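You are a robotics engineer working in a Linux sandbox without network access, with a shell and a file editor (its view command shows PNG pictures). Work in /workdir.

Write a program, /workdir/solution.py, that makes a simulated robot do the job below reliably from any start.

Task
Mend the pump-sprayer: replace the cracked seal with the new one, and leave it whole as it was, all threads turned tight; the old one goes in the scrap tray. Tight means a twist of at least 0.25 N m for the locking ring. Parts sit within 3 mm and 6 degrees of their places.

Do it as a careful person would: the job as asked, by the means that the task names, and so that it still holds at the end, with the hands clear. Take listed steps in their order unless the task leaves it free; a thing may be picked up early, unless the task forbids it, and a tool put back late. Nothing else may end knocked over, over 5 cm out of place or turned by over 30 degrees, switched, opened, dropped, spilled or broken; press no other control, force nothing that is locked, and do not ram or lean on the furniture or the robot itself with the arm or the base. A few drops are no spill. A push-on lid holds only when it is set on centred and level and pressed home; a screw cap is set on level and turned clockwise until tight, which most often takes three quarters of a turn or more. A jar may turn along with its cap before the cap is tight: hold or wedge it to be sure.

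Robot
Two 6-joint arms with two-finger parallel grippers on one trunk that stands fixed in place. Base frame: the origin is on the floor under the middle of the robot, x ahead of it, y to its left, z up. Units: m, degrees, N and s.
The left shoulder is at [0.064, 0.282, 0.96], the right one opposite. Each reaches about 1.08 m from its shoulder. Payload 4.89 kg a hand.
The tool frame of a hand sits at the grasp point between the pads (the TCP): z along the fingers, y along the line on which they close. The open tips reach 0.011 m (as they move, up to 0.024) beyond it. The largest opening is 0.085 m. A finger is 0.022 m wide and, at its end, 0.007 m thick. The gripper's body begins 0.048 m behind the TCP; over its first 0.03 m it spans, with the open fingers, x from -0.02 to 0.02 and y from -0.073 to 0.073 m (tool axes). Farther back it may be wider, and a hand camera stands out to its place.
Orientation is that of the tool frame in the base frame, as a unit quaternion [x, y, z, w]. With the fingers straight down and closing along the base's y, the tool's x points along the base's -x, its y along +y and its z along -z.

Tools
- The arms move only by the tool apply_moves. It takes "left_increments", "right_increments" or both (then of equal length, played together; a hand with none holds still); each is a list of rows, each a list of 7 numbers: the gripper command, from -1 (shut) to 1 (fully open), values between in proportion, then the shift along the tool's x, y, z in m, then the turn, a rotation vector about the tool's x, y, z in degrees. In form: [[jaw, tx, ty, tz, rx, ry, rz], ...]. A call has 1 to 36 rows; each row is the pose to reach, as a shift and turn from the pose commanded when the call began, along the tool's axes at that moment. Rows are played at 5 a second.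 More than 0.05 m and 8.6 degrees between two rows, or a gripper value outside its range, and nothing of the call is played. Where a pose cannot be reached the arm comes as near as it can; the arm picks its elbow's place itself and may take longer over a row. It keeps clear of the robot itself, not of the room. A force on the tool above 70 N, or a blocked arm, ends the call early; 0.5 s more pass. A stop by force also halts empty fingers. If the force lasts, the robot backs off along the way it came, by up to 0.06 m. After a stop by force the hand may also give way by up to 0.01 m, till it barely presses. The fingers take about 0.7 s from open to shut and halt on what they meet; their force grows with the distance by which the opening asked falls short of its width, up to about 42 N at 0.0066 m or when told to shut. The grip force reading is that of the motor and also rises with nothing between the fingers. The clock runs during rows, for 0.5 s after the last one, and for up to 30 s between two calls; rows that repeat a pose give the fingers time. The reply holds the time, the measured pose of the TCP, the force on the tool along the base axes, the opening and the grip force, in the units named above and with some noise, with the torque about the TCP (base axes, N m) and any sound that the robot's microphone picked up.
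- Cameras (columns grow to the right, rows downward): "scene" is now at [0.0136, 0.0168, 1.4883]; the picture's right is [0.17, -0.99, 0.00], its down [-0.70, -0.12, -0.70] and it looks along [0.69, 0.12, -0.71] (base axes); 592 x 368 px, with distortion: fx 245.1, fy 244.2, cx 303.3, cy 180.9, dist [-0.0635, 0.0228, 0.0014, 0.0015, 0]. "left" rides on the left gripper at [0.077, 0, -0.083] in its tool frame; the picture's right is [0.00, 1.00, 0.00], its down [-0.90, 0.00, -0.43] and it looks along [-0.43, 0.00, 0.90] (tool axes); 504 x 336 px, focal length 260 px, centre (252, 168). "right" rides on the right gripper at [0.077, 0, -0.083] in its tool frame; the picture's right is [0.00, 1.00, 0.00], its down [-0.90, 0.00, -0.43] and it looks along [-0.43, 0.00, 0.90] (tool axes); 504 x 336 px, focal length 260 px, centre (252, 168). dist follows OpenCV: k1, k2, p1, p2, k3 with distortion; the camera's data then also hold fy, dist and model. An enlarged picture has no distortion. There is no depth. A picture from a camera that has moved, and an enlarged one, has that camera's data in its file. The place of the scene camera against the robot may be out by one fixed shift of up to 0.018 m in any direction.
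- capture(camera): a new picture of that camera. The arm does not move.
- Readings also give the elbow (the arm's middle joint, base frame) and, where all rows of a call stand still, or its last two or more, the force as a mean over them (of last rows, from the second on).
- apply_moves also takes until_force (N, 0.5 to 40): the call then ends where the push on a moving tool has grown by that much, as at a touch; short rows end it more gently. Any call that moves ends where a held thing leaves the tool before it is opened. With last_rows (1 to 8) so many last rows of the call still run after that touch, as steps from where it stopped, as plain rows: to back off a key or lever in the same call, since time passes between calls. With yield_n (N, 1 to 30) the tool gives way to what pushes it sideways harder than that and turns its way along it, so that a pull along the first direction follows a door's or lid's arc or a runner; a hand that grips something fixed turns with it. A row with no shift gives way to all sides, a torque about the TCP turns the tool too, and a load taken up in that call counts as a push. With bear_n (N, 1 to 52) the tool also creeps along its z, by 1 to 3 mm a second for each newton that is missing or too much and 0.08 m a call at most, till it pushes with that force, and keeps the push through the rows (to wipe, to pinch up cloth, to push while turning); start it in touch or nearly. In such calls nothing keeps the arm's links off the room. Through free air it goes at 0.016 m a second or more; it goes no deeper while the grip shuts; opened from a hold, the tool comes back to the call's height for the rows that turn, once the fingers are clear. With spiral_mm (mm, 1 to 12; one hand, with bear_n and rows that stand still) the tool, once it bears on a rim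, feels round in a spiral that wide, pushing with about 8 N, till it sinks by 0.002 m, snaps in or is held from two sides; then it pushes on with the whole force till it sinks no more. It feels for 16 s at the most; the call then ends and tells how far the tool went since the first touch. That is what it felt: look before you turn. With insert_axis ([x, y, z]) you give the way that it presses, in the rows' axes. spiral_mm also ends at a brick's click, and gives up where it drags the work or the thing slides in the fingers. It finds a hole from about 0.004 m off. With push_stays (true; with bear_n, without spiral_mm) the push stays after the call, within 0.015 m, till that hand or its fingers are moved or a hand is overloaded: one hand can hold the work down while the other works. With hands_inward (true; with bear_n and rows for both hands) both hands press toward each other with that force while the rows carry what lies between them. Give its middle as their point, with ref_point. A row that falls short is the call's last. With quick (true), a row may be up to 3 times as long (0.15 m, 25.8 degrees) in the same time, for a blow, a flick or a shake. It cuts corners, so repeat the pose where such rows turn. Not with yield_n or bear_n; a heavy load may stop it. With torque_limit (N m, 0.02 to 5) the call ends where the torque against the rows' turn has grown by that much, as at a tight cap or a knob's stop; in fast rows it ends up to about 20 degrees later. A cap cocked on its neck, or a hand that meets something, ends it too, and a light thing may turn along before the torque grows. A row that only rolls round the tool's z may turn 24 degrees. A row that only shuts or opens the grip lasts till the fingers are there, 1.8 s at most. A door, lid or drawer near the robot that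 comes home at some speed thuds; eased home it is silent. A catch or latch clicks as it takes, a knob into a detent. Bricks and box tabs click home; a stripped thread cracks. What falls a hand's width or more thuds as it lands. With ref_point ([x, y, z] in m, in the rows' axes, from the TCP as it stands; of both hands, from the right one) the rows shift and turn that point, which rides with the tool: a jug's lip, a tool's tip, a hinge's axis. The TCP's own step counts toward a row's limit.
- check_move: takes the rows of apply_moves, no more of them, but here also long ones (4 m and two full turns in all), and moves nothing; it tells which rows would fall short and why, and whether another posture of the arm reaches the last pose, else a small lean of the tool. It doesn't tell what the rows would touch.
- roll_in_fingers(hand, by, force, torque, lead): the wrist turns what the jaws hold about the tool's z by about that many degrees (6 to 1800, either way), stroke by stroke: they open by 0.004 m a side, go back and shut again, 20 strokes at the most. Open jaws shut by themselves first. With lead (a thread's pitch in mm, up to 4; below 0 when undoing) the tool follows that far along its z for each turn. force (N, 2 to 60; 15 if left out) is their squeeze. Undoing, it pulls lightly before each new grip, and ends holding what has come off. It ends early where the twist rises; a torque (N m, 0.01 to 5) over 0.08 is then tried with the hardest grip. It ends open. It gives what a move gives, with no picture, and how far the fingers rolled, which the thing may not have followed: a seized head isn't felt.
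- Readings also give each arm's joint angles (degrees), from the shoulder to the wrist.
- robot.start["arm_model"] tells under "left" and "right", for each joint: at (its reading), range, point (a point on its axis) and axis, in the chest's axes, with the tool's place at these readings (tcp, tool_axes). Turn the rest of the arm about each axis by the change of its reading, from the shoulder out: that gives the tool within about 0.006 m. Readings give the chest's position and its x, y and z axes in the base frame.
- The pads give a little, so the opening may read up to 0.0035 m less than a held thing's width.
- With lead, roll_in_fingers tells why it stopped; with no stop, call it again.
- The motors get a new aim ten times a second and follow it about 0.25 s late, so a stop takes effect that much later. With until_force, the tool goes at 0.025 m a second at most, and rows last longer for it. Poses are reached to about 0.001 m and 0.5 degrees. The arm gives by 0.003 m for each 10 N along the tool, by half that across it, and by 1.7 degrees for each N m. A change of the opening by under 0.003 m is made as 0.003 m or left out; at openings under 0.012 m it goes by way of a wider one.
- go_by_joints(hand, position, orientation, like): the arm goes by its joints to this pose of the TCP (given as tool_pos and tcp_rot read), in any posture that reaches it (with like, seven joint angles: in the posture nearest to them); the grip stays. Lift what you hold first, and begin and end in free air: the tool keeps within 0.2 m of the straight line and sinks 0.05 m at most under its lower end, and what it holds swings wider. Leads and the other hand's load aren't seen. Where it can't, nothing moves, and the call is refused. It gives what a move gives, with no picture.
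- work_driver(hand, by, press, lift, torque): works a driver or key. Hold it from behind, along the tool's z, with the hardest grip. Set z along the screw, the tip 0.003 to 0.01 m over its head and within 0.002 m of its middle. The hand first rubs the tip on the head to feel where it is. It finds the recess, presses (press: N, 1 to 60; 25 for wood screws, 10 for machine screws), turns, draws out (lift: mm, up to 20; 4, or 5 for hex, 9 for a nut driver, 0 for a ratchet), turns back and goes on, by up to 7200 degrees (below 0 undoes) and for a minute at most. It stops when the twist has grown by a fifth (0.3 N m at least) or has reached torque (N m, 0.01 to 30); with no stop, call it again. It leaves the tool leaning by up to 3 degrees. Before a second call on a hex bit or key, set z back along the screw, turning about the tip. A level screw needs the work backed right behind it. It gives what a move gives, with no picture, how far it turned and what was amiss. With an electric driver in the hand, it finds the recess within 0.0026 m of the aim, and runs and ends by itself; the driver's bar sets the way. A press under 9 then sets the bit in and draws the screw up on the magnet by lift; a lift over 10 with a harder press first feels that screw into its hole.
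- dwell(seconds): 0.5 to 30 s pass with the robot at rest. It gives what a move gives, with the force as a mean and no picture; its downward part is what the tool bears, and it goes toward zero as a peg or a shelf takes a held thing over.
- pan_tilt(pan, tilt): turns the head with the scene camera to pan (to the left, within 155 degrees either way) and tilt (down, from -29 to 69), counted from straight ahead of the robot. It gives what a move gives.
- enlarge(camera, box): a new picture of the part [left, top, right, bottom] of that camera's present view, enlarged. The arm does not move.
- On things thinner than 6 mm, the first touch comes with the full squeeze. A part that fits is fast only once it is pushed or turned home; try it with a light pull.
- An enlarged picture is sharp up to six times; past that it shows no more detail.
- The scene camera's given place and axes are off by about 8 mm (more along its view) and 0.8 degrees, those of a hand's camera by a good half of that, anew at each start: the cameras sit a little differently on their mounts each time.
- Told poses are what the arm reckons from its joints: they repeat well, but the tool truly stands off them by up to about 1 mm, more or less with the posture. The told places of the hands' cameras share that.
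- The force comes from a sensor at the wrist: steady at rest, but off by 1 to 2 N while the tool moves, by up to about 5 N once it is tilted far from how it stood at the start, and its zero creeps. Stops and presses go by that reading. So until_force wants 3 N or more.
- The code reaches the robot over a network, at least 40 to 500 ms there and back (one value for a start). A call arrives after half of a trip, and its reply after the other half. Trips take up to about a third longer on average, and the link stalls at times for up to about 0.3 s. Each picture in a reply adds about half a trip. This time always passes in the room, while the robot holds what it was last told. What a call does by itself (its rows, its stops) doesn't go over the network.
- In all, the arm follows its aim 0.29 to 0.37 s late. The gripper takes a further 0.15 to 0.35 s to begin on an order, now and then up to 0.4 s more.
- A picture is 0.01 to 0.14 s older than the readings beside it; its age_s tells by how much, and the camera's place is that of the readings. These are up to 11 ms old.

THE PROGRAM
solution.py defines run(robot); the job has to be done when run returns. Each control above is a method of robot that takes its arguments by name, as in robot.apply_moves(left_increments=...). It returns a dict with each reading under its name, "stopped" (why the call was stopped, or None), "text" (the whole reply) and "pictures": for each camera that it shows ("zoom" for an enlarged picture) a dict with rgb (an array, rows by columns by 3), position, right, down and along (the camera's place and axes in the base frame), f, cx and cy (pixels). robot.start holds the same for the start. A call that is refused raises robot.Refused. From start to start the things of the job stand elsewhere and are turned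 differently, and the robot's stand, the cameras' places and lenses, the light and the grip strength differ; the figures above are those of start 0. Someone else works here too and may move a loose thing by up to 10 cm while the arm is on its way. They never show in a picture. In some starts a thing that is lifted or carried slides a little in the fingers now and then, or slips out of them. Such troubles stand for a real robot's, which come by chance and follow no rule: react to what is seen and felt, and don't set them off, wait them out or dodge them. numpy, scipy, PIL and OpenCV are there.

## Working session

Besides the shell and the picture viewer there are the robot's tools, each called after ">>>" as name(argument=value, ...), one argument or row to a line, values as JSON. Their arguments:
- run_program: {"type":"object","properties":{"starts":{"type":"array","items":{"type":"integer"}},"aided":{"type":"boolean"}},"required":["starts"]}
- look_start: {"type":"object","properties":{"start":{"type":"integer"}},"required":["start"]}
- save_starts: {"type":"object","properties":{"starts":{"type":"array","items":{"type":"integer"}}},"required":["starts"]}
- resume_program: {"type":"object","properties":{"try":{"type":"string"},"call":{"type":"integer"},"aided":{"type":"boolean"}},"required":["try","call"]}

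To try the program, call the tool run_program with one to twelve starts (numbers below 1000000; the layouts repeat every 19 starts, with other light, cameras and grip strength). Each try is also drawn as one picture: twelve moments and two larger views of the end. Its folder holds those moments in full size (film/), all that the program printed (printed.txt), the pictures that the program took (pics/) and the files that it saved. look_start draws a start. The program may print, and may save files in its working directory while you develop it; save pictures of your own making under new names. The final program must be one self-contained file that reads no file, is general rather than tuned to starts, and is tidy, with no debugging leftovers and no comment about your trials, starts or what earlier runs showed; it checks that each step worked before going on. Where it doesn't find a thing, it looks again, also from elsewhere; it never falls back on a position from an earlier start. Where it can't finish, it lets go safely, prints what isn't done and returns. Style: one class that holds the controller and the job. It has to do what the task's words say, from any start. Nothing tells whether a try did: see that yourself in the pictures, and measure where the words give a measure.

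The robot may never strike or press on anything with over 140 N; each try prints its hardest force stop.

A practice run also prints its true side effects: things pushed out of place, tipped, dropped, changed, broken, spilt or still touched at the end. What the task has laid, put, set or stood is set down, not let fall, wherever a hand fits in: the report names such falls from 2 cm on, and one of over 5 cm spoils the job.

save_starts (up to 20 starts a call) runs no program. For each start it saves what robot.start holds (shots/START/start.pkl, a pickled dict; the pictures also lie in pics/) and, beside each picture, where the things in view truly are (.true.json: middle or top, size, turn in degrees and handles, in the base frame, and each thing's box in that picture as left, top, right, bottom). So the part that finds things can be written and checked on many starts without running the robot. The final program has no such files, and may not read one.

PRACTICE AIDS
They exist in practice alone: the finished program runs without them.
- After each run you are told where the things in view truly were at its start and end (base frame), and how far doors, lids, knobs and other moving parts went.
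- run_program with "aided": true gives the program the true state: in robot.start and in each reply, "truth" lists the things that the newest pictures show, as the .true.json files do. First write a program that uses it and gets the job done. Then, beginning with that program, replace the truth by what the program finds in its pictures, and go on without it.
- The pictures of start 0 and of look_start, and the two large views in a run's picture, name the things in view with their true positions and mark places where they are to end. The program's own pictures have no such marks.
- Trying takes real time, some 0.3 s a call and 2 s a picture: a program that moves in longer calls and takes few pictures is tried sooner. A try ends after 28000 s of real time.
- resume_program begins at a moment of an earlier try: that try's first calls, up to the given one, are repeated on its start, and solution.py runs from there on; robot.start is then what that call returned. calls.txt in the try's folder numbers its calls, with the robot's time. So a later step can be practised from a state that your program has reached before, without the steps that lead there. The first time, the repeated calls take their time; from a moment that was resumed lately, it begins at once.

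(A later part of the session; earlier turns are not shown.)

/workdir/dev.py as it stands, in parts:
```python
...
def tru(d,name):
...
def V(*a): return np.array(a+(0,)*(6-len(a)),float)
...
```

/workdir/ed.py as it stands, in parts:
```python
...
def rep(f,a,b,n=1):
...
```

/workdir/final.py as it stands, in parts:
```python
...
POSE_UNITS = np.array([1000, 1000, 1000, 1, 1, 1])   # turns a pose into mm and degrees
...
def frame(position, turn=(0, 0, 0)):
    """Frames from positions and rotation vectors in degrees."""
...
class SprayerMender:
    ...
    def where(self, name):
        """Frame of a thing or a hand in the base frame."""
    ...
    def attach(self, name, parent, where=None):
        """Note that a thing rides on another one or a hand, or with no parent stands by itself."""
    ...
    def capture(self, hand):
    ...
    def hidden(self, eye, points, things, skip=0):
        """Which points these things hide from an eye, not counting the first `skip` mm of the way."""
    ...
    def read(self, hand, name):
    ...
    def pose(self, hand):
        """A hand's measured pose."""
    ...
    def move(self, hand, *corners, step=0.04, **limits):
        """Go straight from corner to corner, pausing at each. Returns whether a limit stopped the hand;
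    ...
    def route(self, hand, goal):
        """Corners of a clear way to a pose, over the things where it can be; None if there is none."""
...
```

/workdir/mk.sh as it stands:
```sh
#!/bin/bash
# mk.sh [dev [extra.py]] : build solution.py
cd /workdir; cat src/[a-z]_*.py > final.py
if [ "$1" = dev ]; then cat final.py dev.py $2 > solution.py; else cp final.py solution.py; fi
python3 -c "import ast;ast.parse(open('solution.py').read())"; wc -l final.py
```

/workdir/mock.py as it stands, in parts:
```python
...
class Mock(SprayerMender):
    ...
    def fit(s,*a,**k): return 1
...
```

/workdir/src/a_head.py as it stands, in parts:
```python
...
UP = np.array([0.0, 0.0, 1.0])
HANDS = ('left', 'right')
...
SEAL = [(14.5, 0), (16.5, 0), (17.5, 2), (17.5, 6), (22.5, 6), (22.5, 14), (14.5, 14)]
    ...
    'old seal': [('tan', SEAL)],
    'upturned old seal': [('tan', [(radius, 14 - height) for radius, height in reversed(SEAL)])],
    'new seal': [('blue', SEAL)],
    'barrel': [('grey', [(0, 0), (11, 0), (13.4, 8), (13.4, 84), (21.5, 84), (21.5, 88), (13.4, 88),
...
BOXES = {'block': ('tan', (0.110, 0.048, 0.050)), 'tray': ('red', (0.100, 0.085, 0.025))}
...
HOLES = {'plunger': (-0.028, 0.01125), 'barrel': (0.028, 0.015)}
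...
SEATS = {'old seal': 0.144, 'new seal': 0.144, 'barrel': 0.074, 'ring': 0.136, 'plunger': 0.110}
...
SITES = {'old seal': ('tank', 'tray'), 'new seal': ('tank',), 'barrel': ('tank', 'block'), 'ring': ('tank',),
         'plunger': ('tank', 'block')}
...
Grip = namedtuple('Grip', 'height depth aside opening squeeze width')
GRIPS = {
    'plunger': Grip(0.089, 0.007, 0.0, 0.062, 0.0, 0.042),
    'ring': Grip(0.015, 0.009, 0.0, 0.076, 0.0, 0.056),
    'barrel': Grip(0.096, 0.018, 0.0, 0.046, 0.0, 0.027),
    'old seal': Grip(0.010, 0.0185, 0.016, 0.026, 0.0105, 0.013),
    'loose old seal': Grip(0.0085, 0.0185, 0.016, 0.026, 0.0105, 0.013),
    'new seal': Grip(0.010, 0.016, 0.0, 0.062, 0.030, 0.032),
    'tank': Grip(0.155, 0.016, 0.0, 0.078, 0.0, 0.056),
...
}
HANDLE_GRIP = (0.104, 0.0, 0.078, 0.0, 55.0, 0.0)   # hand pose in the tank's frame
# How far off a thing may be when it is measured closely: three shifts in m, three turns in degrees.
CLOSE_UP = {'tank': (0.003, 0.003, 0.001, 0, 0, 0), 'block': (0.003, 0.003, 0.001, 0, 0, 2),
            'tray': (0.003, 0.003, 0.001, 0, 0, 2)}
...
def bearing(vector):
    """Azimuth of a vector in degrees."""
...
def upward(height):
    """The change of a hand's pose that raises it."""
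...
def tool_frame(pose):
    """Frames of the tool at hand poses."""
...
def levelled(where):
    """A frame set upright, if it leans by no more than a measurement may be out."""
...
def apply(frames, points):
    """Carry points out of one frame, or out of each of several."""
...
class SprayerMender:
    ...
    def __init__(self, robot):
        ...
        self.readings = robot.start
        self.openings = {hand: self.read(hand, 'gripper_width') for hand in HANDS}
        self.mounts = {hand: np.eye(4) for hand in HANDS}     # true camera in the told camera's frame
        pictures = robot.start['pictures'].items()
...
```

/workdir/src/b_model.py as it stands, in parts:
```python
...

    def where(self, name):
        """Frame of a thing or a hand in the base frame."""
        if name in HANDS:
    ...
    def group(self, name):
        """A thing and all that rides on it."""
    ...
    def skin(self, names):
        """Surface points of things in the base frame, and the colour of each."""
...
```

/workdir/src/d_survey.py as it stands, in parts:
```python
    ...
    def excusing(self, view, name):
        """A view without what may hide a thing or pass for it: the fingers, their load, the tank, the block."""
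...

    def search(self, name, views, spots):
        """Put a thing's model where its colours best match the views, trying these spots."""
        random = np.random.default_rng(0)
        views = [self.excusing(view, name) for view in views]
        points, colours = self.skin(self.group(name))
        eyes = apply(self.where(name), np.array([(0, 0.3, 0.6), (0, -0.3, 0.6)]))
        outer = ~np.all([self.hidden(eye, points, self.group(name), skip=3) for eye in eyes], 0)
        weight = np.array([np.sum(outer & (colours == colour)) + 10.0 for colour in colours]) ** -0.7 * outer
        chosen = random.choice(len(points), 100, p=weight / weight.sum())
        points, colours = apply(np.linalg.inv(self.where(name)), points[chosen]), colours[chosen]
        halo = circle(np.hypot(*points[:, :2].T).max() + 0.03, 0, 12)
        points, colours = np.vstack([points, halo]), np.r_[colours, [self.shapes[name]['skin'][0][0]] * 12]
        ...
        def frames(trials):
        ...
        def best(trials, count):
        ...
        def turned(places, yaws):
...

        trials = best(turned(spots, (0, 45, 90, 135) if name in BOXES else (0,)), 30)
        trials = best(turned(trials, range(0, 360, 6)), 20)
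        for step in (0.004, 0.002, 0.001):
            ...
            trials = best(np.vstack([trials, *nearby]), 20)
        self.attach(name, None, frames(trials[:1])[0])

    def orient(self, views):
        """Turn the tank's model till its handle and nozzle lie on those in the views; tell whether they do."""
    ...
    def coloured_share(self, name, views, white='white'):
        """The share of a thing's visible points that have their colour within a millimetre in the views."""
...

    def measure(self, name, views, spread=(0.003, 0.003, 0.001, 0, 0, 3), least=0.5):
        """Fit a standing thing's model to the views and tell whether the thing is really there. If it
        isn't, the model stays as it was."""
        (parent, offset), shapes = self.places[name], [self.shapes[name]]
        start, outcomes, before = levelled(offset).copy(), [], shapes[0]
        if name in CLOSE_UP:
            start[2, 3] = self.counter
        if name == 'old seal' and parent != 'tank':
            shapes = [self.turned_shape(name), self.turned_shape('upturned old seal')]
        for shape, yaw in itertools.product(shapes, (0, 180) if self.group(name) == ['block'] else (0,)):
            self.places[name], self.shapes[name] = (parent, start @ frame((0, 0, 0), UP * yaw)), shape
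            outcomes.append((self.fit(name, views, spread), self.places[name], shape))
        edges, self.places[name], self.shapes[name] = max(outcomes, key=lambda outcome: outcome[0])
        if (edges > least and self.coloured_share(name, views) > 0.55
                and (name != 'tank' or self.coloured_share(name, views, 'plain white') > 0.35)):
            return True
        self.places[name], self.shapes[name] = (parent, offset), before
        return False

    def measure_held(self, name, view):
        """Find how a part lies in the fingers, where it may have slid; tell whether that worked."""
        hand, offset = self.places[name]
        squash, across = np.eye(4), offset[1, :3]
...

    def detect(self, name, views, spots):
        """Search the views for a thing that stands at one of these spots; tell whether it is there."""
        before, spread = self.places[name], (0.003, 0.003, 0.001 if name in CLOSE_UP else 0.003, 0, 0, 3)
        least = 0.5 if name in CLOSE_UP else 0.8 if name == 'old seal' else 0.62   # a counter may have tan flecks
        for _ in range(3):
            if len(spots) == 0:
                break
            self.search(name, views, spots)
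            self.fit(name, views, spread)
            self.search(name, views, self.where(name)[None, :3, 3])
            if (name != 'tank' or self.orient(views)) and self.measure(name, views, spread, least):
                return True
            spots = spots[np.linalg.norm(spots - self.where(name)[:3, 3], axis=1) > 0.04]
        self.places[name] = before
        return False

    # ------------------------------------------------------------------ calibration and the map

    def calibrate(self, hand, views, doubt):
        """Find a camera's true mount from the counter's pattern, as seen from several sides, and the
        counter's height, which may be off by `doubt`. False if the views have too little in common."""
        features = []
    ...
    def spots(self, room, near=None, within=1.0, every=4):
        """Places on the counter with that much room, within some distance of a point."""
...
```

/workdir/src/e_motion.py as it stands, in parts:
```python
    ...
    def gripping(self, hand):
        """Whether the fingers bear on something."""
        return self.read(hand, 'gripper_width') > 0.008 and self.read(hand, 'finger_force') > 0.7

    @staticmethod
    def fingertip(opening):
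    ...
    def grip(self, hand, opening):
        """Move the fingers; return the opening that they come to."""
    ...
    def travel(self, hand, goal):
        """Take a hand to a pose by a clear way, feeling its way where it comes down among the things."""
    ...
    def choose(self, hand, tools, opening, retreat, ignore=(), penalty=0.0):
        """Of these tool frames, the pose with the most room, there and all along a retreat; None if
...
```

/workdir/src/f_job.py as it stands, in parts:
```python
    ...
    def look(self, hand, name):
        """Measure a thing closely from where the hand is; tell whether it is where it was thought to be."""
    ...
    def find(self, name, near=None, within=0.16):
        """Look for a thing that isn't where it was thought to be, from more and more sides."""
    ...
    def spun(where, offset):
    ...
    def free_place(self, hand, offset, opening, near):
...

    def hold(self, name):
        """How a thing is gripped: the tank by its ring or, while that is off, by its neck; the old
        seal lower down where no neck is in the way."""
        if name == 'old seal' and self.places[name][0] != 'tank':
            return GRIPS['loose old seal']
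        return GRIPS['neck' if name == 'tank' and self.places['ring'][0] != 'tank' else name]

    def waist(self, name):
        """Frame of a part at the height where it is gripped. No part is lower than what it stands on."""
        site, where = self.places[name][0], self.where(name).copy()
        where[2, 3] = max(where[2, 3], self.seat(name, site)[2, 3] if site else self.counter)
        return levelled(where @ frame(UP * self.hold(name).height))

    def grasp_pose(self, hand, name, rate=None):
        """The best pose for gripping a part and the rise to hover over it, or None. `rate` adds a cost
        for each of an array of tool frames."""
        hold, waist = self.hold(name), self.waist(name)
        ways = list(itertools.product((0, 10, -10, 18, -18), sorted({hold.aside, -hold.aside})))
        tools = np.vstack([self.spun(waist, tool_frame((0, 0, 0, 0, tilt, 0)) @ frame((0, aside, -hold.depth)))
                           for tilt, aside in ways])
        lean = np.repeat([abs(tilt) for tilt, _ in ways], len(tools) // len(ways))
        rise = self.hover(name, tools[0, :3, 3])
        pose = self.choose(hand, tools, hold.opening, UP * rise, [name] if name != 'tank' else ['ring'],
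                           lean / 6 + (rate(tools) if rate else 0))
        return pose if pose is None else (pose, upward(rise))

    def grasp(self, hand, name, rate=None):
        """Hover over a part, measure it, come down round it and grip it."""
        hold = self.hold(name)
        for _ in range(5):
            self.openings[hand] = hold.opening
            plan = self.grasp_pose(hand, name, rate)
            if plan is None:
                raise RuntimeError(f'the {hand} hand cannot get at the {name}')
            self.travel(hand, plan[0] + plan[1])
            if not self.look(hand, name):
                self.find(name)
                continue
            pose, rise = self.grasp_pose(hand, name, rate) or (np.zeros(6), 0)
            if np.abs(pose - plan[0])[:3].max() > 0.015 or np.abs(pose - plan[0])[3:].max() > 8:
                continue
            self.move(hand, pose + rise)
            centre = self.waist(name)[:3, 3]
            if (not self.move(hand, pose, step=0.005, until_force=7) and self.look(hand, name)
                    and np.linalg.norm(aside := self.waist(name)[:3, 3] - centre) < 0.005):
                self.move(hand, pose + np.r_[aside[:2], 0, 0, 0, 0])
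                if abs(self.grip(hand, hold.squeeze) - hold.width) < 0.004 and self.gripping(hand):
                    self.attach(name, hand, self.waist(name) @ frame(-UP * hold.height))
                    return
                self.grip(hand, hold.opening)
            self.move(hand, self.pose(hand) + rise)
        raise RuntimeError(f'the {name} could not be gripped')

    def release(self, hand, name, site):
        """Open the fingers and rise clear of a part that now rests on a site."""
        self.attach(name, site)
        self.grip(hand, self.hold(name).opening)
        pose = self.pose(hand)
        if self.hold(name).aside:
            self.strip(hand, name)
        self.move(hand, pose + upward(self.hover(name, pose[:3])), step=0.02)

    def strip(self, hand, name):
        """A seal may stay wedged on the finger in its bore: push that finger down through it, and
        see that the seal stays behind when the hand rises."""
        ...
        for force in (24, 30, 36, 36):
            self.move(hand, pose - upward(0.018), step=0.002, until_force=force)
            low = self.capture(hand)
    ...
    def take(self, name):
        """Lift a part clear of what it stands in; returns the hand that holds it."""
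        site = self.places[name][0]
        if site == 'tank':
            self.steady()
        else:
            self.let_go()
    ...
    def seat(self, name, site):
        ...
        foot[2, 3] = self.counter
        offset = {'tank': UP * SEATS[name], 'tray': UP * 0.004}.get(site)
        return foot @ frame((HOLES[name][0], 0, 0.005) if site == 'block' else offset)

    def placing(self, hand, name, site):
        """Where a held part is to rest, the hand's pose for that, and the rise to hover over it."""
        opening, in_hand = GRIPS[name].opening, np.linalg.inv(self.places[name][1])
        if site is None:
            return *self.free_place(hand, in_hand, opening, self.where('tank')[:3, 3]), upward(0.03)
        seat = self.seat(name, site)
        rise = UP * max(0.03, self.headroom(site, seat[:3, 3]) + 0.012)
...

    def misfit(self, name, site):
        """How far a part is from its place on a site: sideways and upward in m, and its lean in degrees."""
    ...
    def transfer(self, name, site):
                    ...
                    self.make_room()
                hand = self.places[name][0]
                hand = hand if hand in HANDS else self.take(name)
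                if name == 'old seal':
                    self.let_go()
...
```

```bash
cd /workdir && python3 tmp/slides.py 061 | cut -c1-190; cat > tmp/x1.py <<'EOF'
def MAIN(d):
    h='left'; name='new seal'; d.openings[h]=0.030
    def rel(tag):
        d.robot.capture(camera=h); t=tru(d,name); loc=(np.linalg.inv(d.where(h))@np.r_[t[0]/1000,1])[:3]*1000
        print(tag,'%.1f'%d.robot.clock,'z %.0f'%(d.pose(h)[2]*1000),loc,t[1],'w %.1f N %.1f'%(d.read(h,'gripper_width')*1000,d.read(h,'finger_force')),(d.readings['stopped'] or '')[:60])
    rel('s'); P=d.pose(h); A=P.copy(); A[2]=1.16; B=A.copy(); B[:2]=(0.666,-0.011)
    for step in (.015,.015,.025,.025,.04,.04,.04,.04,.05,.05):
        try: d.move(h,A,B,step=step); rel(step); d.move(h,A,P,step=step)
        except RuntimeError as e: rel('lost'); return
EOF
python3 mkres.py 061_start417 167 tmp/x1.py | cut -c1-200
```

```text
061_start413 | plunger 98 100 | ring 25 26 | barrel 114 114 | old sea 29 34 | old sea 27 28 | new sea 27 26 | barrel 115 115 | ring 24 24 | plunger 96 97
061_start414 | plunger 96 96 | ring 24 25 | barrel 115 115 | old sea 30 30 | new sea 26 26 | barrel 116 114 | ring 23 24 | plunger 96 97
061_start415 | plunger 97 96 | ring 25 24 | barrel 114 114 | old sea 30 30 | new sea 26 26 | barrel 114 113 | ring 25 25 | plunger 98 97
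061_start417 | plunger 97 98 | ring 26 26 | barrel 114 114 | old sea 30 32 | new sea 26 LEFT 33 29 | new sea 27 28 | new sea 27 23 25 LEFT 24 16 14 21 21 22 28 28 27 27 26 27
061_start418 | plunger 96 97 | ring 25 25 | barrel 116 116 | old sea 29 29 | new sea 27 27 | barrel 116 114 | ring 24 25 | plunger 96 97
061_start419 | plunger 96 97 | ring 25 25 | barrel 113 113 | old sea 30 31 | new sea 27 27 | barrel 114 114 | ring 24 24 | plunger 96 97
061_start420 | plunger 96 97 97 | ring 26 26 | barrel 116 116 | old sea 30 30 | new sea 25 25 | barrel 116 114 | ring 25 25 | plunger 97 97
061_start422 LEFT
061_start426 | plunger 96 96 | ring 26 26 | barrel 115 116 | old sea 29 30 | new sea 26 26 | barrel 115 114 | ring 24 24 | plunger 96 96
061_start427 | plunger 97 97 | ring 26 26 | barrel 113 114 | old sea 29 30 | new sea 27 27 | barrel 114 114 | ring 24 24 | plunger 97 97
061_start428 | plunger 96 96 | ring 26 26 | barrel 115 115 | old sea 29 31 | new sea 25 25 | barrel 115 115 | ring 24 24 | plunger 96 95
061_start429 | plunger 96 96 | ring 25 24 | barrel 115 114 | old sea 30 30 | new sea 28 28 | barrel 116 114 | ring 24 24 | plunger 96 96
CompletedProcess(args=['./mk.sh', 'dev', 'tmp/res.py'], returncode=0, stdout='1559 final.py\n', stderr='')
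```

>>> resume_program(
  try="061_start417",
  call=185,
  aided=true,
)

```text
start 417: the program ran to its end; ended at 604 s after 32 calls; force stops 0; side effects: ps seal is still touched; picture: runs/065_start417/film.png
truly, at the start (base frame, m): pump sprayer tank middle [0.669, -0.018, 0.985], turned -79.0 degrees; new seal middle [0.53, -0.143, 0.917], turned 132.0 degrees; pump barrel middle [0.668, -0.014, 1.036], turned -79.0 degrees; pump plunger middle [0.668, -0.014, 1.069], turned -79.0 degrees; locking ring middle [0.668, -0.014, 1.061], turned -79.0 degrees; scrap top [0.358, 0.098, 0.914], turned -20.0 degrees; parts block middle [0.462, 0.221, 0.935], turned -45.0 degrees; scrap tray middle [0.358, 0.098, 0.922], turned -20.0 degrees
truly, at the end (base frame, m): pump sprayer tank middle [0.641, -0.013, 0.985], turned -78.0 degrees; new seal middle [0.576, -0.177, 0.946], turned 130.0 degrees; locking ring middle [0.505, 0.019, 0.925], turned 30.0 degrees; cracked seal middle [0.358, 0.093, 0.921], turned -92.0 degrees; scrap top [0.357, 0.1, 0.914], turned -20.0 degrees; scrap tray middle [0.357, 0.1, 0.922], turned -20.0 degrees; leaflet middle [0.717, 0.257, 1.043], turned -43.0 degrees
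s 509.9 z 965 [ 0.   0.2 18.3] 0 w 31.6 N 6.1 
0.015 517.1 z 1160 [ 1.1  0.  18.6] 1 w 31.3 N 7.5 
0.015 531.2 z 1160 [ 0.2  0.1 18.3] 1 w 31.3 N 7.4 
0.025 543.3 z 1160 [ 0.8  0.5 18.7] 0 w 31.3 N 7.3 
0.025 553.4 z 1161 [ 0.7  0.  18.6] 0 w 31.3 N 7.4 
0.04 562.3 z 1160 [ 0.5  0.7 18.4] 0 w 31.3 N 6.7 
0.04 570.1 z 1160 [ 0.8 -0.1 18.9] 0 w 31.3 N 7.0 
0.04 577.9 z 1160 [ 0.7 -0.  18.2] 0 w 31.3 N 7.4 
0.04 585.5 z 1160 [ 0.7  0.2 18.8] 0 w 31.3 N 7.4 
0.05 592.9 z 1160 [ 0.7  0.4 19. ] 0 w 31.3 N 7.6 
0.05 599.7 z 1160 [ 0.9  0.4 18.4] 0 w 31.3 N 6.7
```

```bash
cd /workdir && cat > tmp/x1.py <<'EOF'
def MAIN(d):
    h='left'; name='new seal'; d.openings[h]=0.030
    def rel(tag):
        d.robot.capture(camera=h); t=tru(d,name); loc=(np.linalg.inv(d.where(h))@np.r_[t[0]/1000,1])[:3]*1000
        print(tag,'%.1f'%d.robot.clock,'z %.0f'%(d.pose(h)[2]*1000),loc,t[1],'w %.1f N %.1f'%(d.read(h,'gripper_width')*1000,d.read(h,'finger_force')),(d.readings['stopped'] or '')[:60])
    P=d.pose(h); d.attach(name,h,d.where(h)@frame((0,0,.0255),(180,0,0))); print(P*POSE_UNITS)
    goal=V(.6659,-.0109,1.1088,176.1,1.6,-.1); c=d.route(h,goal); print([x*POSE_UNITS for x in c])
    for k in range(4):
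        try: d.move(h,*c[:-1]); rel(k); d.move(h,c[0],P)
        except RuntimeError as e: rel('lost'); return
EOF
python3 mkres.py 061_start417 167 tmp/x1.py | cut -c1-200; sed -n 182,187p runs/061_start417/calls.txt;  python3 sheet.py tmp/s.png 3 0.85 runs/061_start417/m{181,185,202}_newseal.jpg
```

```text
CompletedProcess(args=['./mk.sh', 'dev', 'tmp/res.py'], returncode=0, stdout='1559 final.py\n', stderr='')
182 503.1 s apply_moves
183 505.3 s apply_moves
184 508.2 s apply_moves
185 508.4 s enlarge
186 511.4 s apply_moves
187 514.5 s apply_moves
```

>>> resume_program(
  try="061_start417",
  call=185,
  aided=true,
)

```text
start 417: the program ran to its end; ended at 539 s after 13 calls; force stops 0; side effects: ps seal is still touched; picture: runs/066_start417/film.png
truly, at the start (base frame, m): pump sprayer tank middle [0.669, -0.018, 0.985], turned -79.0 degrees; new seal middle [0.53, -0.143, 0.917], turned 132.0 degrees; pump barrel middle [0.668, -0.014, 1.036], turned -79.0 degrees; pump plunger middle [0.668, -0.014, 1.069], turned -79.0 degrees; locking ring middle [0.668, -0.014, 1.061], turned -79.0 degrees; scrap top [0.358, 0.098, 0.914], turned -20.0 degrees; parts block middle [0.462, 0.221, 0.935], turned -45.0 degrees; scrap tray middle [0.358, 0.098, 0.922], turned -20.0 degrees
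truly, at the end (base frame, m): pump sprayer tank middle [0.641, -0.013, 0.985], turned -78.0 degrees; new seal middle [0.577, -0.177, 0.947], turned 131.0 degrees; locking ring middle [0.505, 0.019, 0.925], turned 30.0 degrees; cracked seal middle [0.358, 0.093, 0.921], turned -92.0 degrees; scrap top [0.357, 0.1, 0.914], turned -20.0 degrees; scrap tray middle [0.357, 0.1, 0.922], turned -20.0 degrees; leaflet middle [0.717, 0.257, 1.043], turned -43.0 degrees
[ 577.  -178.2  965.3  175.5   -0.    -0.1]
[array([ 577. , -178.2, 1108.8,  175.5,   -0. ,   -0.1]), array([ 665.9,  -10.9, 1108.8,  176.1,    1.6,   -0.1]), array([ 665.9,  -10.9, 1108.8,  176.1,    1.6,   -0.1])]
0 513.3 z 1109 [ 0.9 -0.1 17.9] 2 w 32.0 N 6.6 
1 520.6 z 1109 [ 1.   0.1 18. ] 1 w 32.0 N 6.6 
2 527.9 z 1108 [ 0.8 -0.  18.5] 2 w 32.0 N 6.2 
3 535.2 z 1108 [ 0.6  0.4 18.3] 1 w 32.0 N 6.3
```

View /workdir/tmp/s.png

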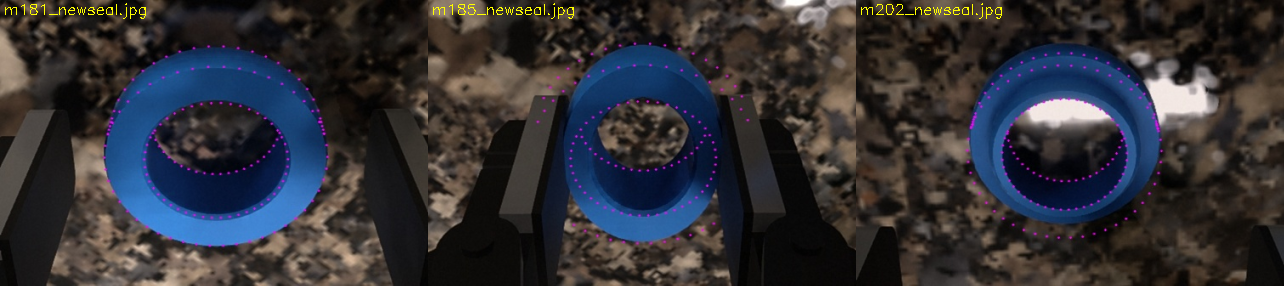

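```bash
cd /workdir && cp -r src tmp/src_061 && cat > tmp/x1.py <<'EOF'
def MAIN(d):
    d.robot.dwell(seconds=2)
EOF
python3 mkres.py 050_start380 141 tmp/x1.py | cut -c1-200
```

```text
CompletedProcess(args=['./mk.sh', 'dev', 'tmp/res.py'], returncode=0, stdout='1559 final.py\n', stderr='')
```

>>> resume_program(
  try="050_start380",
  call=156,
)

```text
start 380: the program ran to its end; ended at 468 s after 2 calls; force stops 0; side effects: ps old seal is still touched; picture: runs/067_start380/film.png
truly, at the start (base frame, m): pump sprayer tank middle [0.627, 0.055, 0.985], turned -60.0 degrees; new seal middle [0.535, 0.038, 0.917], turned 116.0 degrees; pump barrel middle [0.625, 0.058, 1.036], turned -60.0 degrees; pump plunger middle [0.625, 0.058, 1.069], turned -60.0 degrees; locking ring middle [0.625, 0.058, 1.061], turned -60.0 degrees; scrap top [0.411, 0.131, 0.914], turned -67.0 degrees; scrap tray middle [0.411, 0.131, 0.922], turned -67.0 degrees; parts block middle [0.497, 0.257, 0.935], turned -45.0 degrees
truly, at the end (base frame, m): pump sprayer tank middle [0.674, 0.062, 0.985], turned -76.0 degrees; new seal middle [0.535, 0.038, 0.917], turned 116.0 degrees; pump barrel middle [0.518, 0.276, 0.967], turned -46.0 degrees; pump plunger middle [0.478, 0.237, 0.964], turned -75.0 degrees; locking ring middle [0.595, -0.055, 0.925], turned -85.0 degrees; cracked seal middle [0.425, 0.15, 0.95], turned -52.0 degrees; scrap top [0.411, 0.131, 0.914], turned -67.0 degrees; scrap tray middle [0.411, 0.131, 0.922], turned -67.0 degrees; parts block middle [0.497, 0.257, 0.935], turned -45.0 degrees; leaflet middle [0.766, 0.321, 1.043], turned -41.0 degrees
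```

```bash
cd /workdir && python3 - <<'EOF'
from PIL import Image
im=Image.open('runs/067_start380/film.png'); w,h=im.size; im.crop((0,h-400,w,h)).save('tmp/s.png')
EOF
sed -n 152,158p runs/050_start380/calls.txt; cat runs/067_start380/calls.txt | tail -4; head -8 runs/060_start380/log.txt | cut -c1-150
```

```text
152 442.9 s apply_moves
153 445.1 s apply_moves
154 451.5 s apply_moves
155 455.2 s apply_moves
156 457.1 s apply_moves
157 462.1 s apply_moves
158 462.4 s capture
155 455.2 s apply_moves
156 464.1 s apply_moves
157 465.4 s dwell
158 468.2 s dwell
 142  458.4  > review
 142  458.4   travel left [ 596.5  109.2 1269.9  149.9    0.     0. ]
 144  463.4   travel left [ 596.5  109.2 1269.9   74.9    0.     0. ]
 146  467.5   travel left [ 527.2  149.3 1269.9  119.9  -22.     0. ]
 148  470.7   travel left [ 423.4  209.4 1229.9  149.9   20.     0. ]
 150  474.8   travel left [ 596.5  109.2 1269.9  224.9    0.     0. ]
 152  479.7   travel left [ 527.2  149.3 1269.9  259.9  -15.     0. ]
 154  482.7   travel left [ 360.  420. 1300.  180.    0.    0.]
```

View /workdir/tmp/s.png

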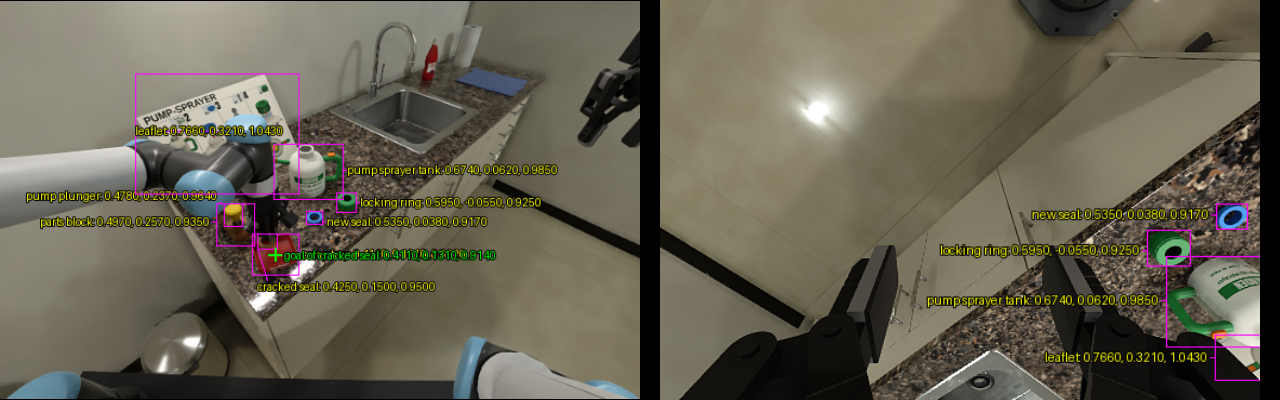

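>>> resume_program(
  try="050_start380",
  call=156,
  aided=true,
)

```text
start 380: the program ran to its end; ended at 468 s after 2 calls; force stops 0; side effects: ps old seal is still touched; picture: runs/068_start380/film.png
truly, at the start (base frame, m): pump sprayer tank middle [0.627, 0.055, 0.985], turned -60.0 degrees; new seal middle [0.535, 0.038, 0.917], turned 116.0 degrees; pump barrel middle [0.625, 0.058, 1.036], turned -60.0 degrees; pump plunger middle [0.625, 0.058, 1.069], turned -60.0 degrees; locking ring middle [0.625, 0.058, 1.061], turned -60.0 degrees; scrap top [0.411, 0.131, 0.914], turned -67.0 degrees; scrap tray middle [0.411, 0.131, 0.922], turned -67.0 degrees; parts block middle [0.497, 0.257, 0.935], turned -45.0 degrees
truly, at the end (base frame, m): pump sprayer tank middle [0.674, 0.062, 0.985], turned -76.0 degrees; new seal middle [0.535, 0.038, 0.917], turned 116.0 degrees; pump barrel middle [0.518, 0.276, 0.967], turned -46.0 degrees; pump plunger middle [0.478, 0.237, 0.964], turned -75.0 degrees; locking ring middle [0.595, -0.055, 0.925], turned -85.0 degrees; cracked seal middle [0.425, 0.15, 0.95], turned -52.0 degrees; scrap top [0.411, 0.131, 0.914], turned -67.0 degrees; scrap tray middle [0.411, 0.131, 0.922], turned -67.0 degrees; parts block middle [0.497, 0.257, 0.935], turned -45.0 degrees; leaflet middle [0.766, 0.321, 1.043], turned -41.0 degrees
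```

```bash
cd /workdir && cat > tmp/p.py <<'EOF'
from ed import rep
# ---- constants
rep('a_head.py',"""    'upturned old seal': [('tan', [(radius, 14 - height) for radius, height in reversed(SEAL)])],
""","")
rep('a_head.py',"""    'loose old seal': Grip(0.0085, 0.0185, 0.016, 0.026, 0.0105, 0.013),
""","")
rep('a_head.py',"""HANDLE_GRIP = (""","""FALLEN_GRIPS = {
    'plunger': Grip(0.089, 0.016, 0.0, 0.062, 0.0, 0.042),
    'ring': Grip(0.015, 0.014, 0.0, 0.076, 0.0, 0.056),
    'barrel': Grip(0.086, 0.016, 0.0, 0.062, 0.0, 0.043),
    'old seal': Grip(0.0055, 0.0185, 0.016, 0.026, 0.0105, 0.013),
    'new seal': Grip(0.014, 0.017, 0.0, 0.062, 0.030, 0.032),
}
# By how many degrees a part's axis leans when the part lies on its side.
LYING = {'plunger': 82, 'barrel': 84, 'ring': 90, 'new seal': 90}
HANDLE_GRIP = (""")
rep('a_head.py',"""        self.openings = {hand: self.read(hand, 'gripper_width') for hand in HANDS}
""","""        self.openings = {hand: self.read(hand, 'gripper_width') for hand in HANDS}   # as they are asked for
        self.widths = dict(self.openings)                     # as they came to be at the last grip
""")
# ---- model
rep('b_model.py','''    def where(self, name):
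''','''    def resting(self, name, lean):
        """Frame of a thing that rests on the origin with its top leaning toward x by so many degrees."""
        points = np.vstack([patch for _, patch in self.shapes[name]['skin']])
        turn = frame((0, 0, 0), (0, lean, 0))
        return frame((-turn[0, 2] * points[:, 2].max() / 2, 0, -apply(turn, points)[:, 2].min())) @ turn

    def fallen(self, name):
        """Whether a part is far from upright, where it rests or in the hand."""
        parent, offset = self.places[name]
        return (-offset[2, 2] if parent in HANDS else offset[2, 2]) < np.cos(np.radians(27))

    def where(self, name):
''')
# ---- survey
rep('d_survey.py','''    def search(self, name, views, spots):
        """Put a thing's model where its colours best match the views, trying these spots."""
        random = np.random.default_rng(0)
        views = [self.excusing(view, name) for view in views]
        points, colours = self.skin(self.group(name))
        eyes = apply(self.where(name), np.array([(0, 0.3, 0.6), (0, -0.3, 0.6)]))
        outer = ~np.all([self.hidden(eye, points, self.group(name), skip=3) for eye in eyes], 0)
''','''    def search(self, name, views, spots, lean):
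        """Put a thing's model, leaning by so many degrees, on the one of these spots where its colours
        best match the views. Returns that spot."""
        random = np.random.default_rng(0)
        views = [self.excusing(view, name) for view in views]
        rest = self.resting(name, lean)
        self.attach(name, None, rest)
        points, colours = self.skin(self.group(name))
        eyes = np.array([(0, 0.3, 0.6), (0, -0.3, 0.6)])
        outer = ~np.all([self.hidden(eye, points, self.group(name), skip=3) for eye in eyes], 0)
''')
rep('d_survey.py',"""        points, colours = apply(np.linalg.inv(self.where(name)), points[chosen]), colours[chosen]
""","""        points, colours = points[chosen], colours[chosen]
""")
rep('d_survey.py',"""        trials = best(turned(spots, (0, 45, 90, 135) if name in BOXES else (0,)), 30)
""","""        trials = best(turned(spots, range(0, 360, 30) if lean else range(0, 180, 45) if name in BOXES else (0,)), 30)
""")
rep('d_survey.py',"""        self.attach(name, None, frames(trials[:1])[0])
""","""        self.attach(name, None, frames(trials[:1])[0] @ rest)
        return frames(trials[:1])[0, :3, 3]
""")
import re
s=open('src/d_survey.py').read()
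a=s.index("    def measure(self, name, views, spread="); b=s.index("    def measure_held(")
s=s[:a]+'''    def measure(self, name, views, spread=(0.003, 0.003, 0.001, 0, 0, 3), least=0.5):
        """Fit a thing's model to the views and tell whether the thing is really there. If it isn't, the
        model stays as it was. The empty block is also tried the other way round, a loose part upside down."""
        parent, offset = self.places[name]
        start, ways, outcomes = levelled(offset).copy(), [(np.eye(4), 0)], []
        if name in CLOSE_UP:
            start[2, 3] = self.counter
        if self.group(name) == ['block']:
            ways.append((frame((0, 0, 0), UP * 180), 0))
        if name in SITES and parent in (None, 'tray'):
            ways.append((frame((0, 0, 0), UP * 180) @ self.resting(name, 180), 0.08))
        for turn, handicap in ways:
            self.places[name] = (parent, start @ turn)
            outcomes.append((self.fit(name, views, spread) - handicap, self.places[name]))
        edges, self.places[name] = max(outcomes, key=lambda outcome: outcome[0])
        if (edges > least and self.coloured_share(name, views) > 0.55
                and (name != 'tank' or self.coloured_share(name, views, 'plain white') > 0.35)):
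            return True
        self.places[name] = (parent, offset)
        return False

'''+s[b:]
a=s.index("    def detect(self"); b=s.index("    # ------------------------------------------------------------------ calibration")
s=s[:a]+'''    def detect(self, name, views, spots):
        """Search the views for a thing that stands or lies at one of these spots; tell whether it is there."""
        before = self.places[name]
        spread = (0.003, 0.003, 0.001, 0, 0, 3) if name in CLOSE_UP else (0.003, 0.003, 0.003, 2, 2, 0)
        least = 0.5 if name in CLOSE_UP else 0.8 if name == 'old seal' else 0.62   # a counter may have tan flecks
        for lean in sorted({0, LYING.get(name, 0)}):
            untried = spots
            for _ in range(3):
                if len(untried) == 0:
                    break
                spot = self.search(name, views, untried, lean)
                if not lean:
                    self.fit(name, views, spread)
                    spot = self.search(name, views, self.where(name)[None, :3, 3], lean)
                if (name != 'tank' or self.orient(views)) and self.measure(name, views, spread, least):
                    return True
                untried = untried[np.linalg.norm(untried - spot, axis=1) > 0.04]
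        self.places[name] = before
        return False

'''+s[b:]
open('src/d_survey.py','w').write(s)
# ---- motion
rep('e_motion.py','''        """Whether the fingers bear on something."""
        return self.read(hand, 'gripper_width') > 0.008 and self.read(hand, 'finger_force') > 0.7
''','''        """Whether the fingers still bear on what they closed on."""
        least = max(0.008, self.widths[hand] - 0.005)
        return self.read(hand, 'gripper_width') > least and self.read(hand, 'finger_force') > 0.7
''')
rep('e_motion.py','''        return self.read(hand, 'gripper_width')

    def route(''','''        self.widths[hand] = self.read(hand, 'gripper_width')
        return self.widths[hand]

    def route(''')
# ---- job
s=open('src/f_job.py').read()
a=s.index("    def hold(self, name):"); b=s.index("    def grasp(self, hand")
s=s[:a]+'''    def hold(self, name):
        """How a thing is gripped; the tank by its ring or, while that is off, by its neck."""
        if name == 'tank':
            return GRIPS[name if self.places['ring'][0] == 'tank' else 'neck']
        return (FALLEN_GRIPS if self.fallen(name) else GRIPS)[name]

    def settle(self, name):
        """Correct a measured part by what is known: it is no lower than what it rests on, and one that
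        seems to lean a little stands upright."""
        site, where, waist = self.places[name][0], self.where(name).copy(), frame(UP * self.hold(name).height)
        floor = self.seat(name, site)[2, 3] if site in ('tank', 'block') else self.counter + (site == 'tray') * 0.004
        where[2, 3] += max(0, floor - self.skin([name])[0][:, 2].min())
        self.attach(name, site, levelled(where @ waist) @ np.linalg.inv(waist))

    def waist(self, name):
        """The point on a part's axis where it is gripped."""
        return (self.where(name) @ frame(UP * self.hold(name).height))[:3, 3]

    def tumbling_grips(self, name):
        """Tool frames for gripping a fallen part, slanted so that the wrist can give it a quarter turn."""
        axis, waist = self.where(name)[:3, 2], self.waist(name)
        waist[2] = max(waist[2], self.skin([name])[0][:, 2].min() + 0.014)
        tools = np.vstack([self.spun(frame(waist, UP * bearing(axis)),
                                     tool_frame((0, 0, 0, 0, tilt, 0)) @ frame(-UP * self.hold(name).depth))
                           for tilt in (30, 36, -54, -60)])
        return tools[(axis[2] < -0.7) | (np.abs(tools[:, :3, 1] @ axis) < 0.05) & (tools[:, :3, 2] @ axis < 0)]

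    def grasp_pose(self, hand, name, rate=None):
        """The best pose for gripping a part and the rise to hover over it, or None. `rate` adds a cost
        for each of an array of tool frames."""
        self.settle(name)
        hold = self.hold(name)
        if self.fallen(name) and name in LYING:
            tools, lean = self.tumbling_grips(name), 0
        else:
            waist = frame(self.waist(name))
            waist[:3, :3] = np.eye(3) if self.fallen(name) else self.where(name)[:3, :3]
            ways = list(itertools.product((0, 10, -10, 18, -18), sorted({hold.aside, -hold.aside})))
            tools = np.vstack([self.spun(waist, tool_frame((0, 0, 0, 0, tilt, 0)) @ frame((0, aside, -hold.depth)))
                               for tilt, aside in ways])
            lean = np.repeat([abs(tilt) for tilt, _ in ways], len(tools) // len(ways))
        rise = self.hover(name, tools[0, :3, 3])
        pose = self.choose(hand, tools, hold.opening, UP * rise, [name] if name != 'tank' else ['ring'],
                           lean / 6 + (rate(tools) if rate else 0))
        return pose if pose is None else (pose, upward(rise))

'''+s[b:]
a=s.index("    def grasp(self, hand"); b=s.index("    def strip(self")
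s=s[:a]+'''    def grasp(self, hand, name, rate=None):
        """Hover over a part, measure it, come down round it and grip it."""
        for _ in range(5):
            hold, plan = self.hold(name), self.grasp_pose(hand, name, rate)
            if plan is None:
                raise RuntimeError(f'the {hand} hand cannot get at the {name}')
            self.openings[hand] = hold.opening
            self.travel(hand, plan[0] + plan[1])
            if not self.look(hand, name):
                self.find(name)
                continue
            pose, rise = self.grasp_pose(hand, name, rate) or (np.zeros(6), 0)
            if np.abs(pose - plan[0])[:3].max() > 0.015 or np.abs(pose - plan[0])[3:].max() > 8:
                continue
            self.move(hand, pose + rise)
            centre = self.waist(name)
            if (not self.move(hand, pose, step=0.005, until_force=7) and self.look(hand, name)
                    and np.linalg.norm(aside := self.waist(name) - centre) < 0.005):
                self.move(hand, pose + np.r_[aside[:2], 0, 0, 0, 0])
                if abs(self.grip(hand, hold.squeeze) - hold.width) < 0.004 and self.gripping(hand):
                    self.settle(name)
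                    self.attach(name, hand)
                    return
                self.grip(hand, hold.opening)
            self.move(hand, self.pose(hand) + rise)
        raise RuntimeError(f'the {name} could not be gripped')

    def release(self, hand, name, site):
        """Open the fingers and rise clear of a part that now rests on a site."""
        hold = self.hold(name)
        self.attach(name, site)
        self.grip(hand, hold.opening)
        pose = self.pose(hand)
        if hold.aside:
            self.strip(hand, name)
        self.move(hand, pose + upward(self.hover(name, pose[:3])), step=0.02)

'''+s[b:]
open('src/f_job.py','w').write(s)
rep('f_job.py',"pose - upward(0.018), step=0.002, until_force=force","pose - upward(0.032), step=0.002, until_force=force")
rep('f_job.py',"""        offset = {'tank': UP * SEATS[name], 'tray': UP * 0.004}.get(site)
        return foot @ frame((HOLES[name][0], 0, 0.005) if site == 'block' else offset)
""","""        if site == 'tray':
            return foot @ frame(UP * 0.004) @ self.resting(name, 180 if self.where(name)[2, 2] < 0 else 0)
        return foot @ frame((HOLES[name][0], 0, 0.005) if site == 'block' else UP * SEATS[name])
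""")
rep('f_job.py','''        """Where a held part is to rest, the hand's pose for that, and the rise to hover over it."""
        opening, in_hand = GRIPS[name].opening, np.linalg.inv(self.places[name][1])
        if site is None:
            return *self.free_place(hand, in_hand, opening, self.where('tank')[:3, 3]), upward(0.03)
''','''        """Where a held part is to rest, the hand's pose for that, and the rise to hover over it. One that
        was picked up upside down is laid on its side."""
        opening, in_hand = self.hold(name).opening, np.linalg.inv(self.places[name][1])
        if site is None:
            rest = (self.resting(name, LYING.get(name, 180) if in_hand[2, 2] > 0 else 0)
                    @ frame((0, 0, 0), -UP * bearing(in_hand[:3, 2])))
            spot, pose = self.free_place(hand, rest @ in_hand, opening, self.where('tank')[:3, 3])
            return spot @ rest, pose, upward(0.03)
''')
rep('f_job.py','''    def misfit(self''','''    def stand_up(self, name):
        """Turn a fallen part upright, a quarter turn at a time; a long one is stood in the block."""
        for _ in range(4):
            if not (self.fallen(name) and name in LYING):
                return
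            hand = self.take(name)
            self.set_down(hand, name, 'block' if name in HOLES and self.places[name][1][2, 2] < 0 else None)
        raise RuntimeError(f'the {name} could not be stood up')

    def misfit(self''')
rep('f_job.py','''        """Lift a part clear of what it stands in; returns the hand that holds it."""
        site = self.places[name][0]
''','''        """Lift a part clear of what it stands in; returns the hand that holds it."""
        site = self.places[name][0]
        if site in HANDS:
            return site
''')
rep('f_job.py',"""                hand = self.places[name][0]
                hand = hand if hand in HANDS else self.take(name)
""","""                self.stand_up(name)
                hand = self.take(name)
""")
EOF
PYTHONPATH=. python3 tmp/p.py && ./mk.sh dev && grep -n "waist(\|GRIPS\[" src/*.py | cut -c1-150; cat mock.py | head -60
```

```text
1627 final.py
src/d_survey.py:124:        best, grip = (0.5, offset), frame(UP * GRIPS[name].depth)
src/f_job.py:27:            distance = GRIPS['plunger'].width / np.ptp(rays @ heading(bearing(rays.mean(0)) + 90))
src/f_job.py:192:            return GRIPS[name if self.places['ring'][0] == 'tank' else 'neck']
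src/f_job.py:203:    def waist(self, name):
src/f_job.py:209:        axis, waist = self.where(name)[:3, 2], self.waist(name)
src/f_job.py:224:            waist = frame(self.waist(name))
src/f_job.py:250:            centre = self.waist(name)
src/f_job.py:252:                    and np.linalg.norm(aside := self.waist(name) - centre) < 0.005):
src/f_job.py:425:        aside = (offset @ frame(UP * GRIPS[name].height))[:2, 3]
src/f_job.py:480:        self.grip(hand, GRIPS['new seal'].opening)
"""Kinematic mock: replays planning from a saved state, to find planning faults without the simulator."""
import sys, pickle, glob, time, traceback, numpy as np
from scipy.spatial.transform import Rotation
import final as F
from final import *
np.set_printoptions(precision=1, suppress=True, linewidth=220)
class R:
    class Refused(Exception): pass
class Mock(SprayerMender):
    def __init__(s,st,verbose=False):
        s.robot=R(); s.shapes={n:s.turned_shape(n) for n in SECTIONS}; s.shapes.update({n:s.box_shape(n) for n in BOXES})
        x,y=np.meshgrid(np.arange(0.1,1.2,CELL),np.arange(-0.7,0.7,CELL),indexing='ij'); s.cells=np.dstack([x,y,0*x])
        s.stand=np.eye(4); s.__dict__.update(st); s.room=s.room.astype(float); s.v=verbose
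        s.P=st.get('poses') or {'left':np.array([.5,.2,1.25,180,0,0.]),'right':np.array([.36,-.42,1.3,180,0,0.])}
        s.W=dict(s.openings); s.tz=0; s.turned=0; s.log=[]
    def say(s,*a):
        s.log.append(' '.join(map(str,a)))
        if s.v: print(*a)
    def pose(s,h): return s.P[h].copy()
    def read(s,h,n):
        if n=='gripper_width': return s.W[h]
        if n=='ft_torque': return np.array([0,0,s.tz])
        return np.zeros(3)
    def survey(s): pass
    def enlarge(s,*a): return None
    def send(s,*a,**k): s.say("SEND",k)
    def capture(s,*a): return None
    def measure(s,*a,**k): return True
    def measure_held(s,*a): return True
    def gripping(s,h): return True
    def fit(s,*a,**k): return 1
    def review(s): pass
    def seal_at_tank(s): return False
    def move(s,h,*c,step=.04,**lim):
        poses=np.vstack(s.legs([s.P[h],*c],.02,7))
        if not s.reachable(h,poses,-.005).all(): s.say('UNREACHABLE',h,c[-1]*(1000,1000,1000,1,1,1))
        s.P[h]=np.array(c[-1],float)
        if lim.get('until_force')==6:
            s.P[h][2]+=0.006 if s.held(h)[0]!='tank' else CARRY*.3
            if s.held(h)==['ring'] and abs(s.where('ring')[2,3]-s.counter)>.1: s.P[h][2]+=.008
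            return True
        return False
    def grip(s,h,w):
        s.openings[h]=w; s.W[h]=w
        if w in (0,0.038,0.040):
            s.W[h]=s.want
        return s.W[h]
    def grasp(s,h,n,*a,**k):
        s.want=s.hold(n).width; r=super().grasp(h,n,*a,**k); s.say('grasp',h,n,s.P[h]*(1000,1000,1000,1,1,1)); return r
    def release(s,h,n,site):
        s.say('release',h,n,site,s.P[h]*(1000,1000,1000,1,1,1)); return super().release(h,n,site)
    def steady(s):
        s.want=.018; return super().steady()
    def screw(s,d,st,**k):
        if d<0:
            room=(s.where('ring')[2,3]-s.seat('ring','tank')[2,3])/PITCH*360
            if -d>room:
                s.tz+=.2 if k else .1; d=-max(room,0); s.P['left']+=(0,0,d/360*PITCH,d,0,0); return True
        s.P['left']=s.P['left']+(0,0,d/360*PITCH,d,0,0); return False
if __name__=='__main__':
```

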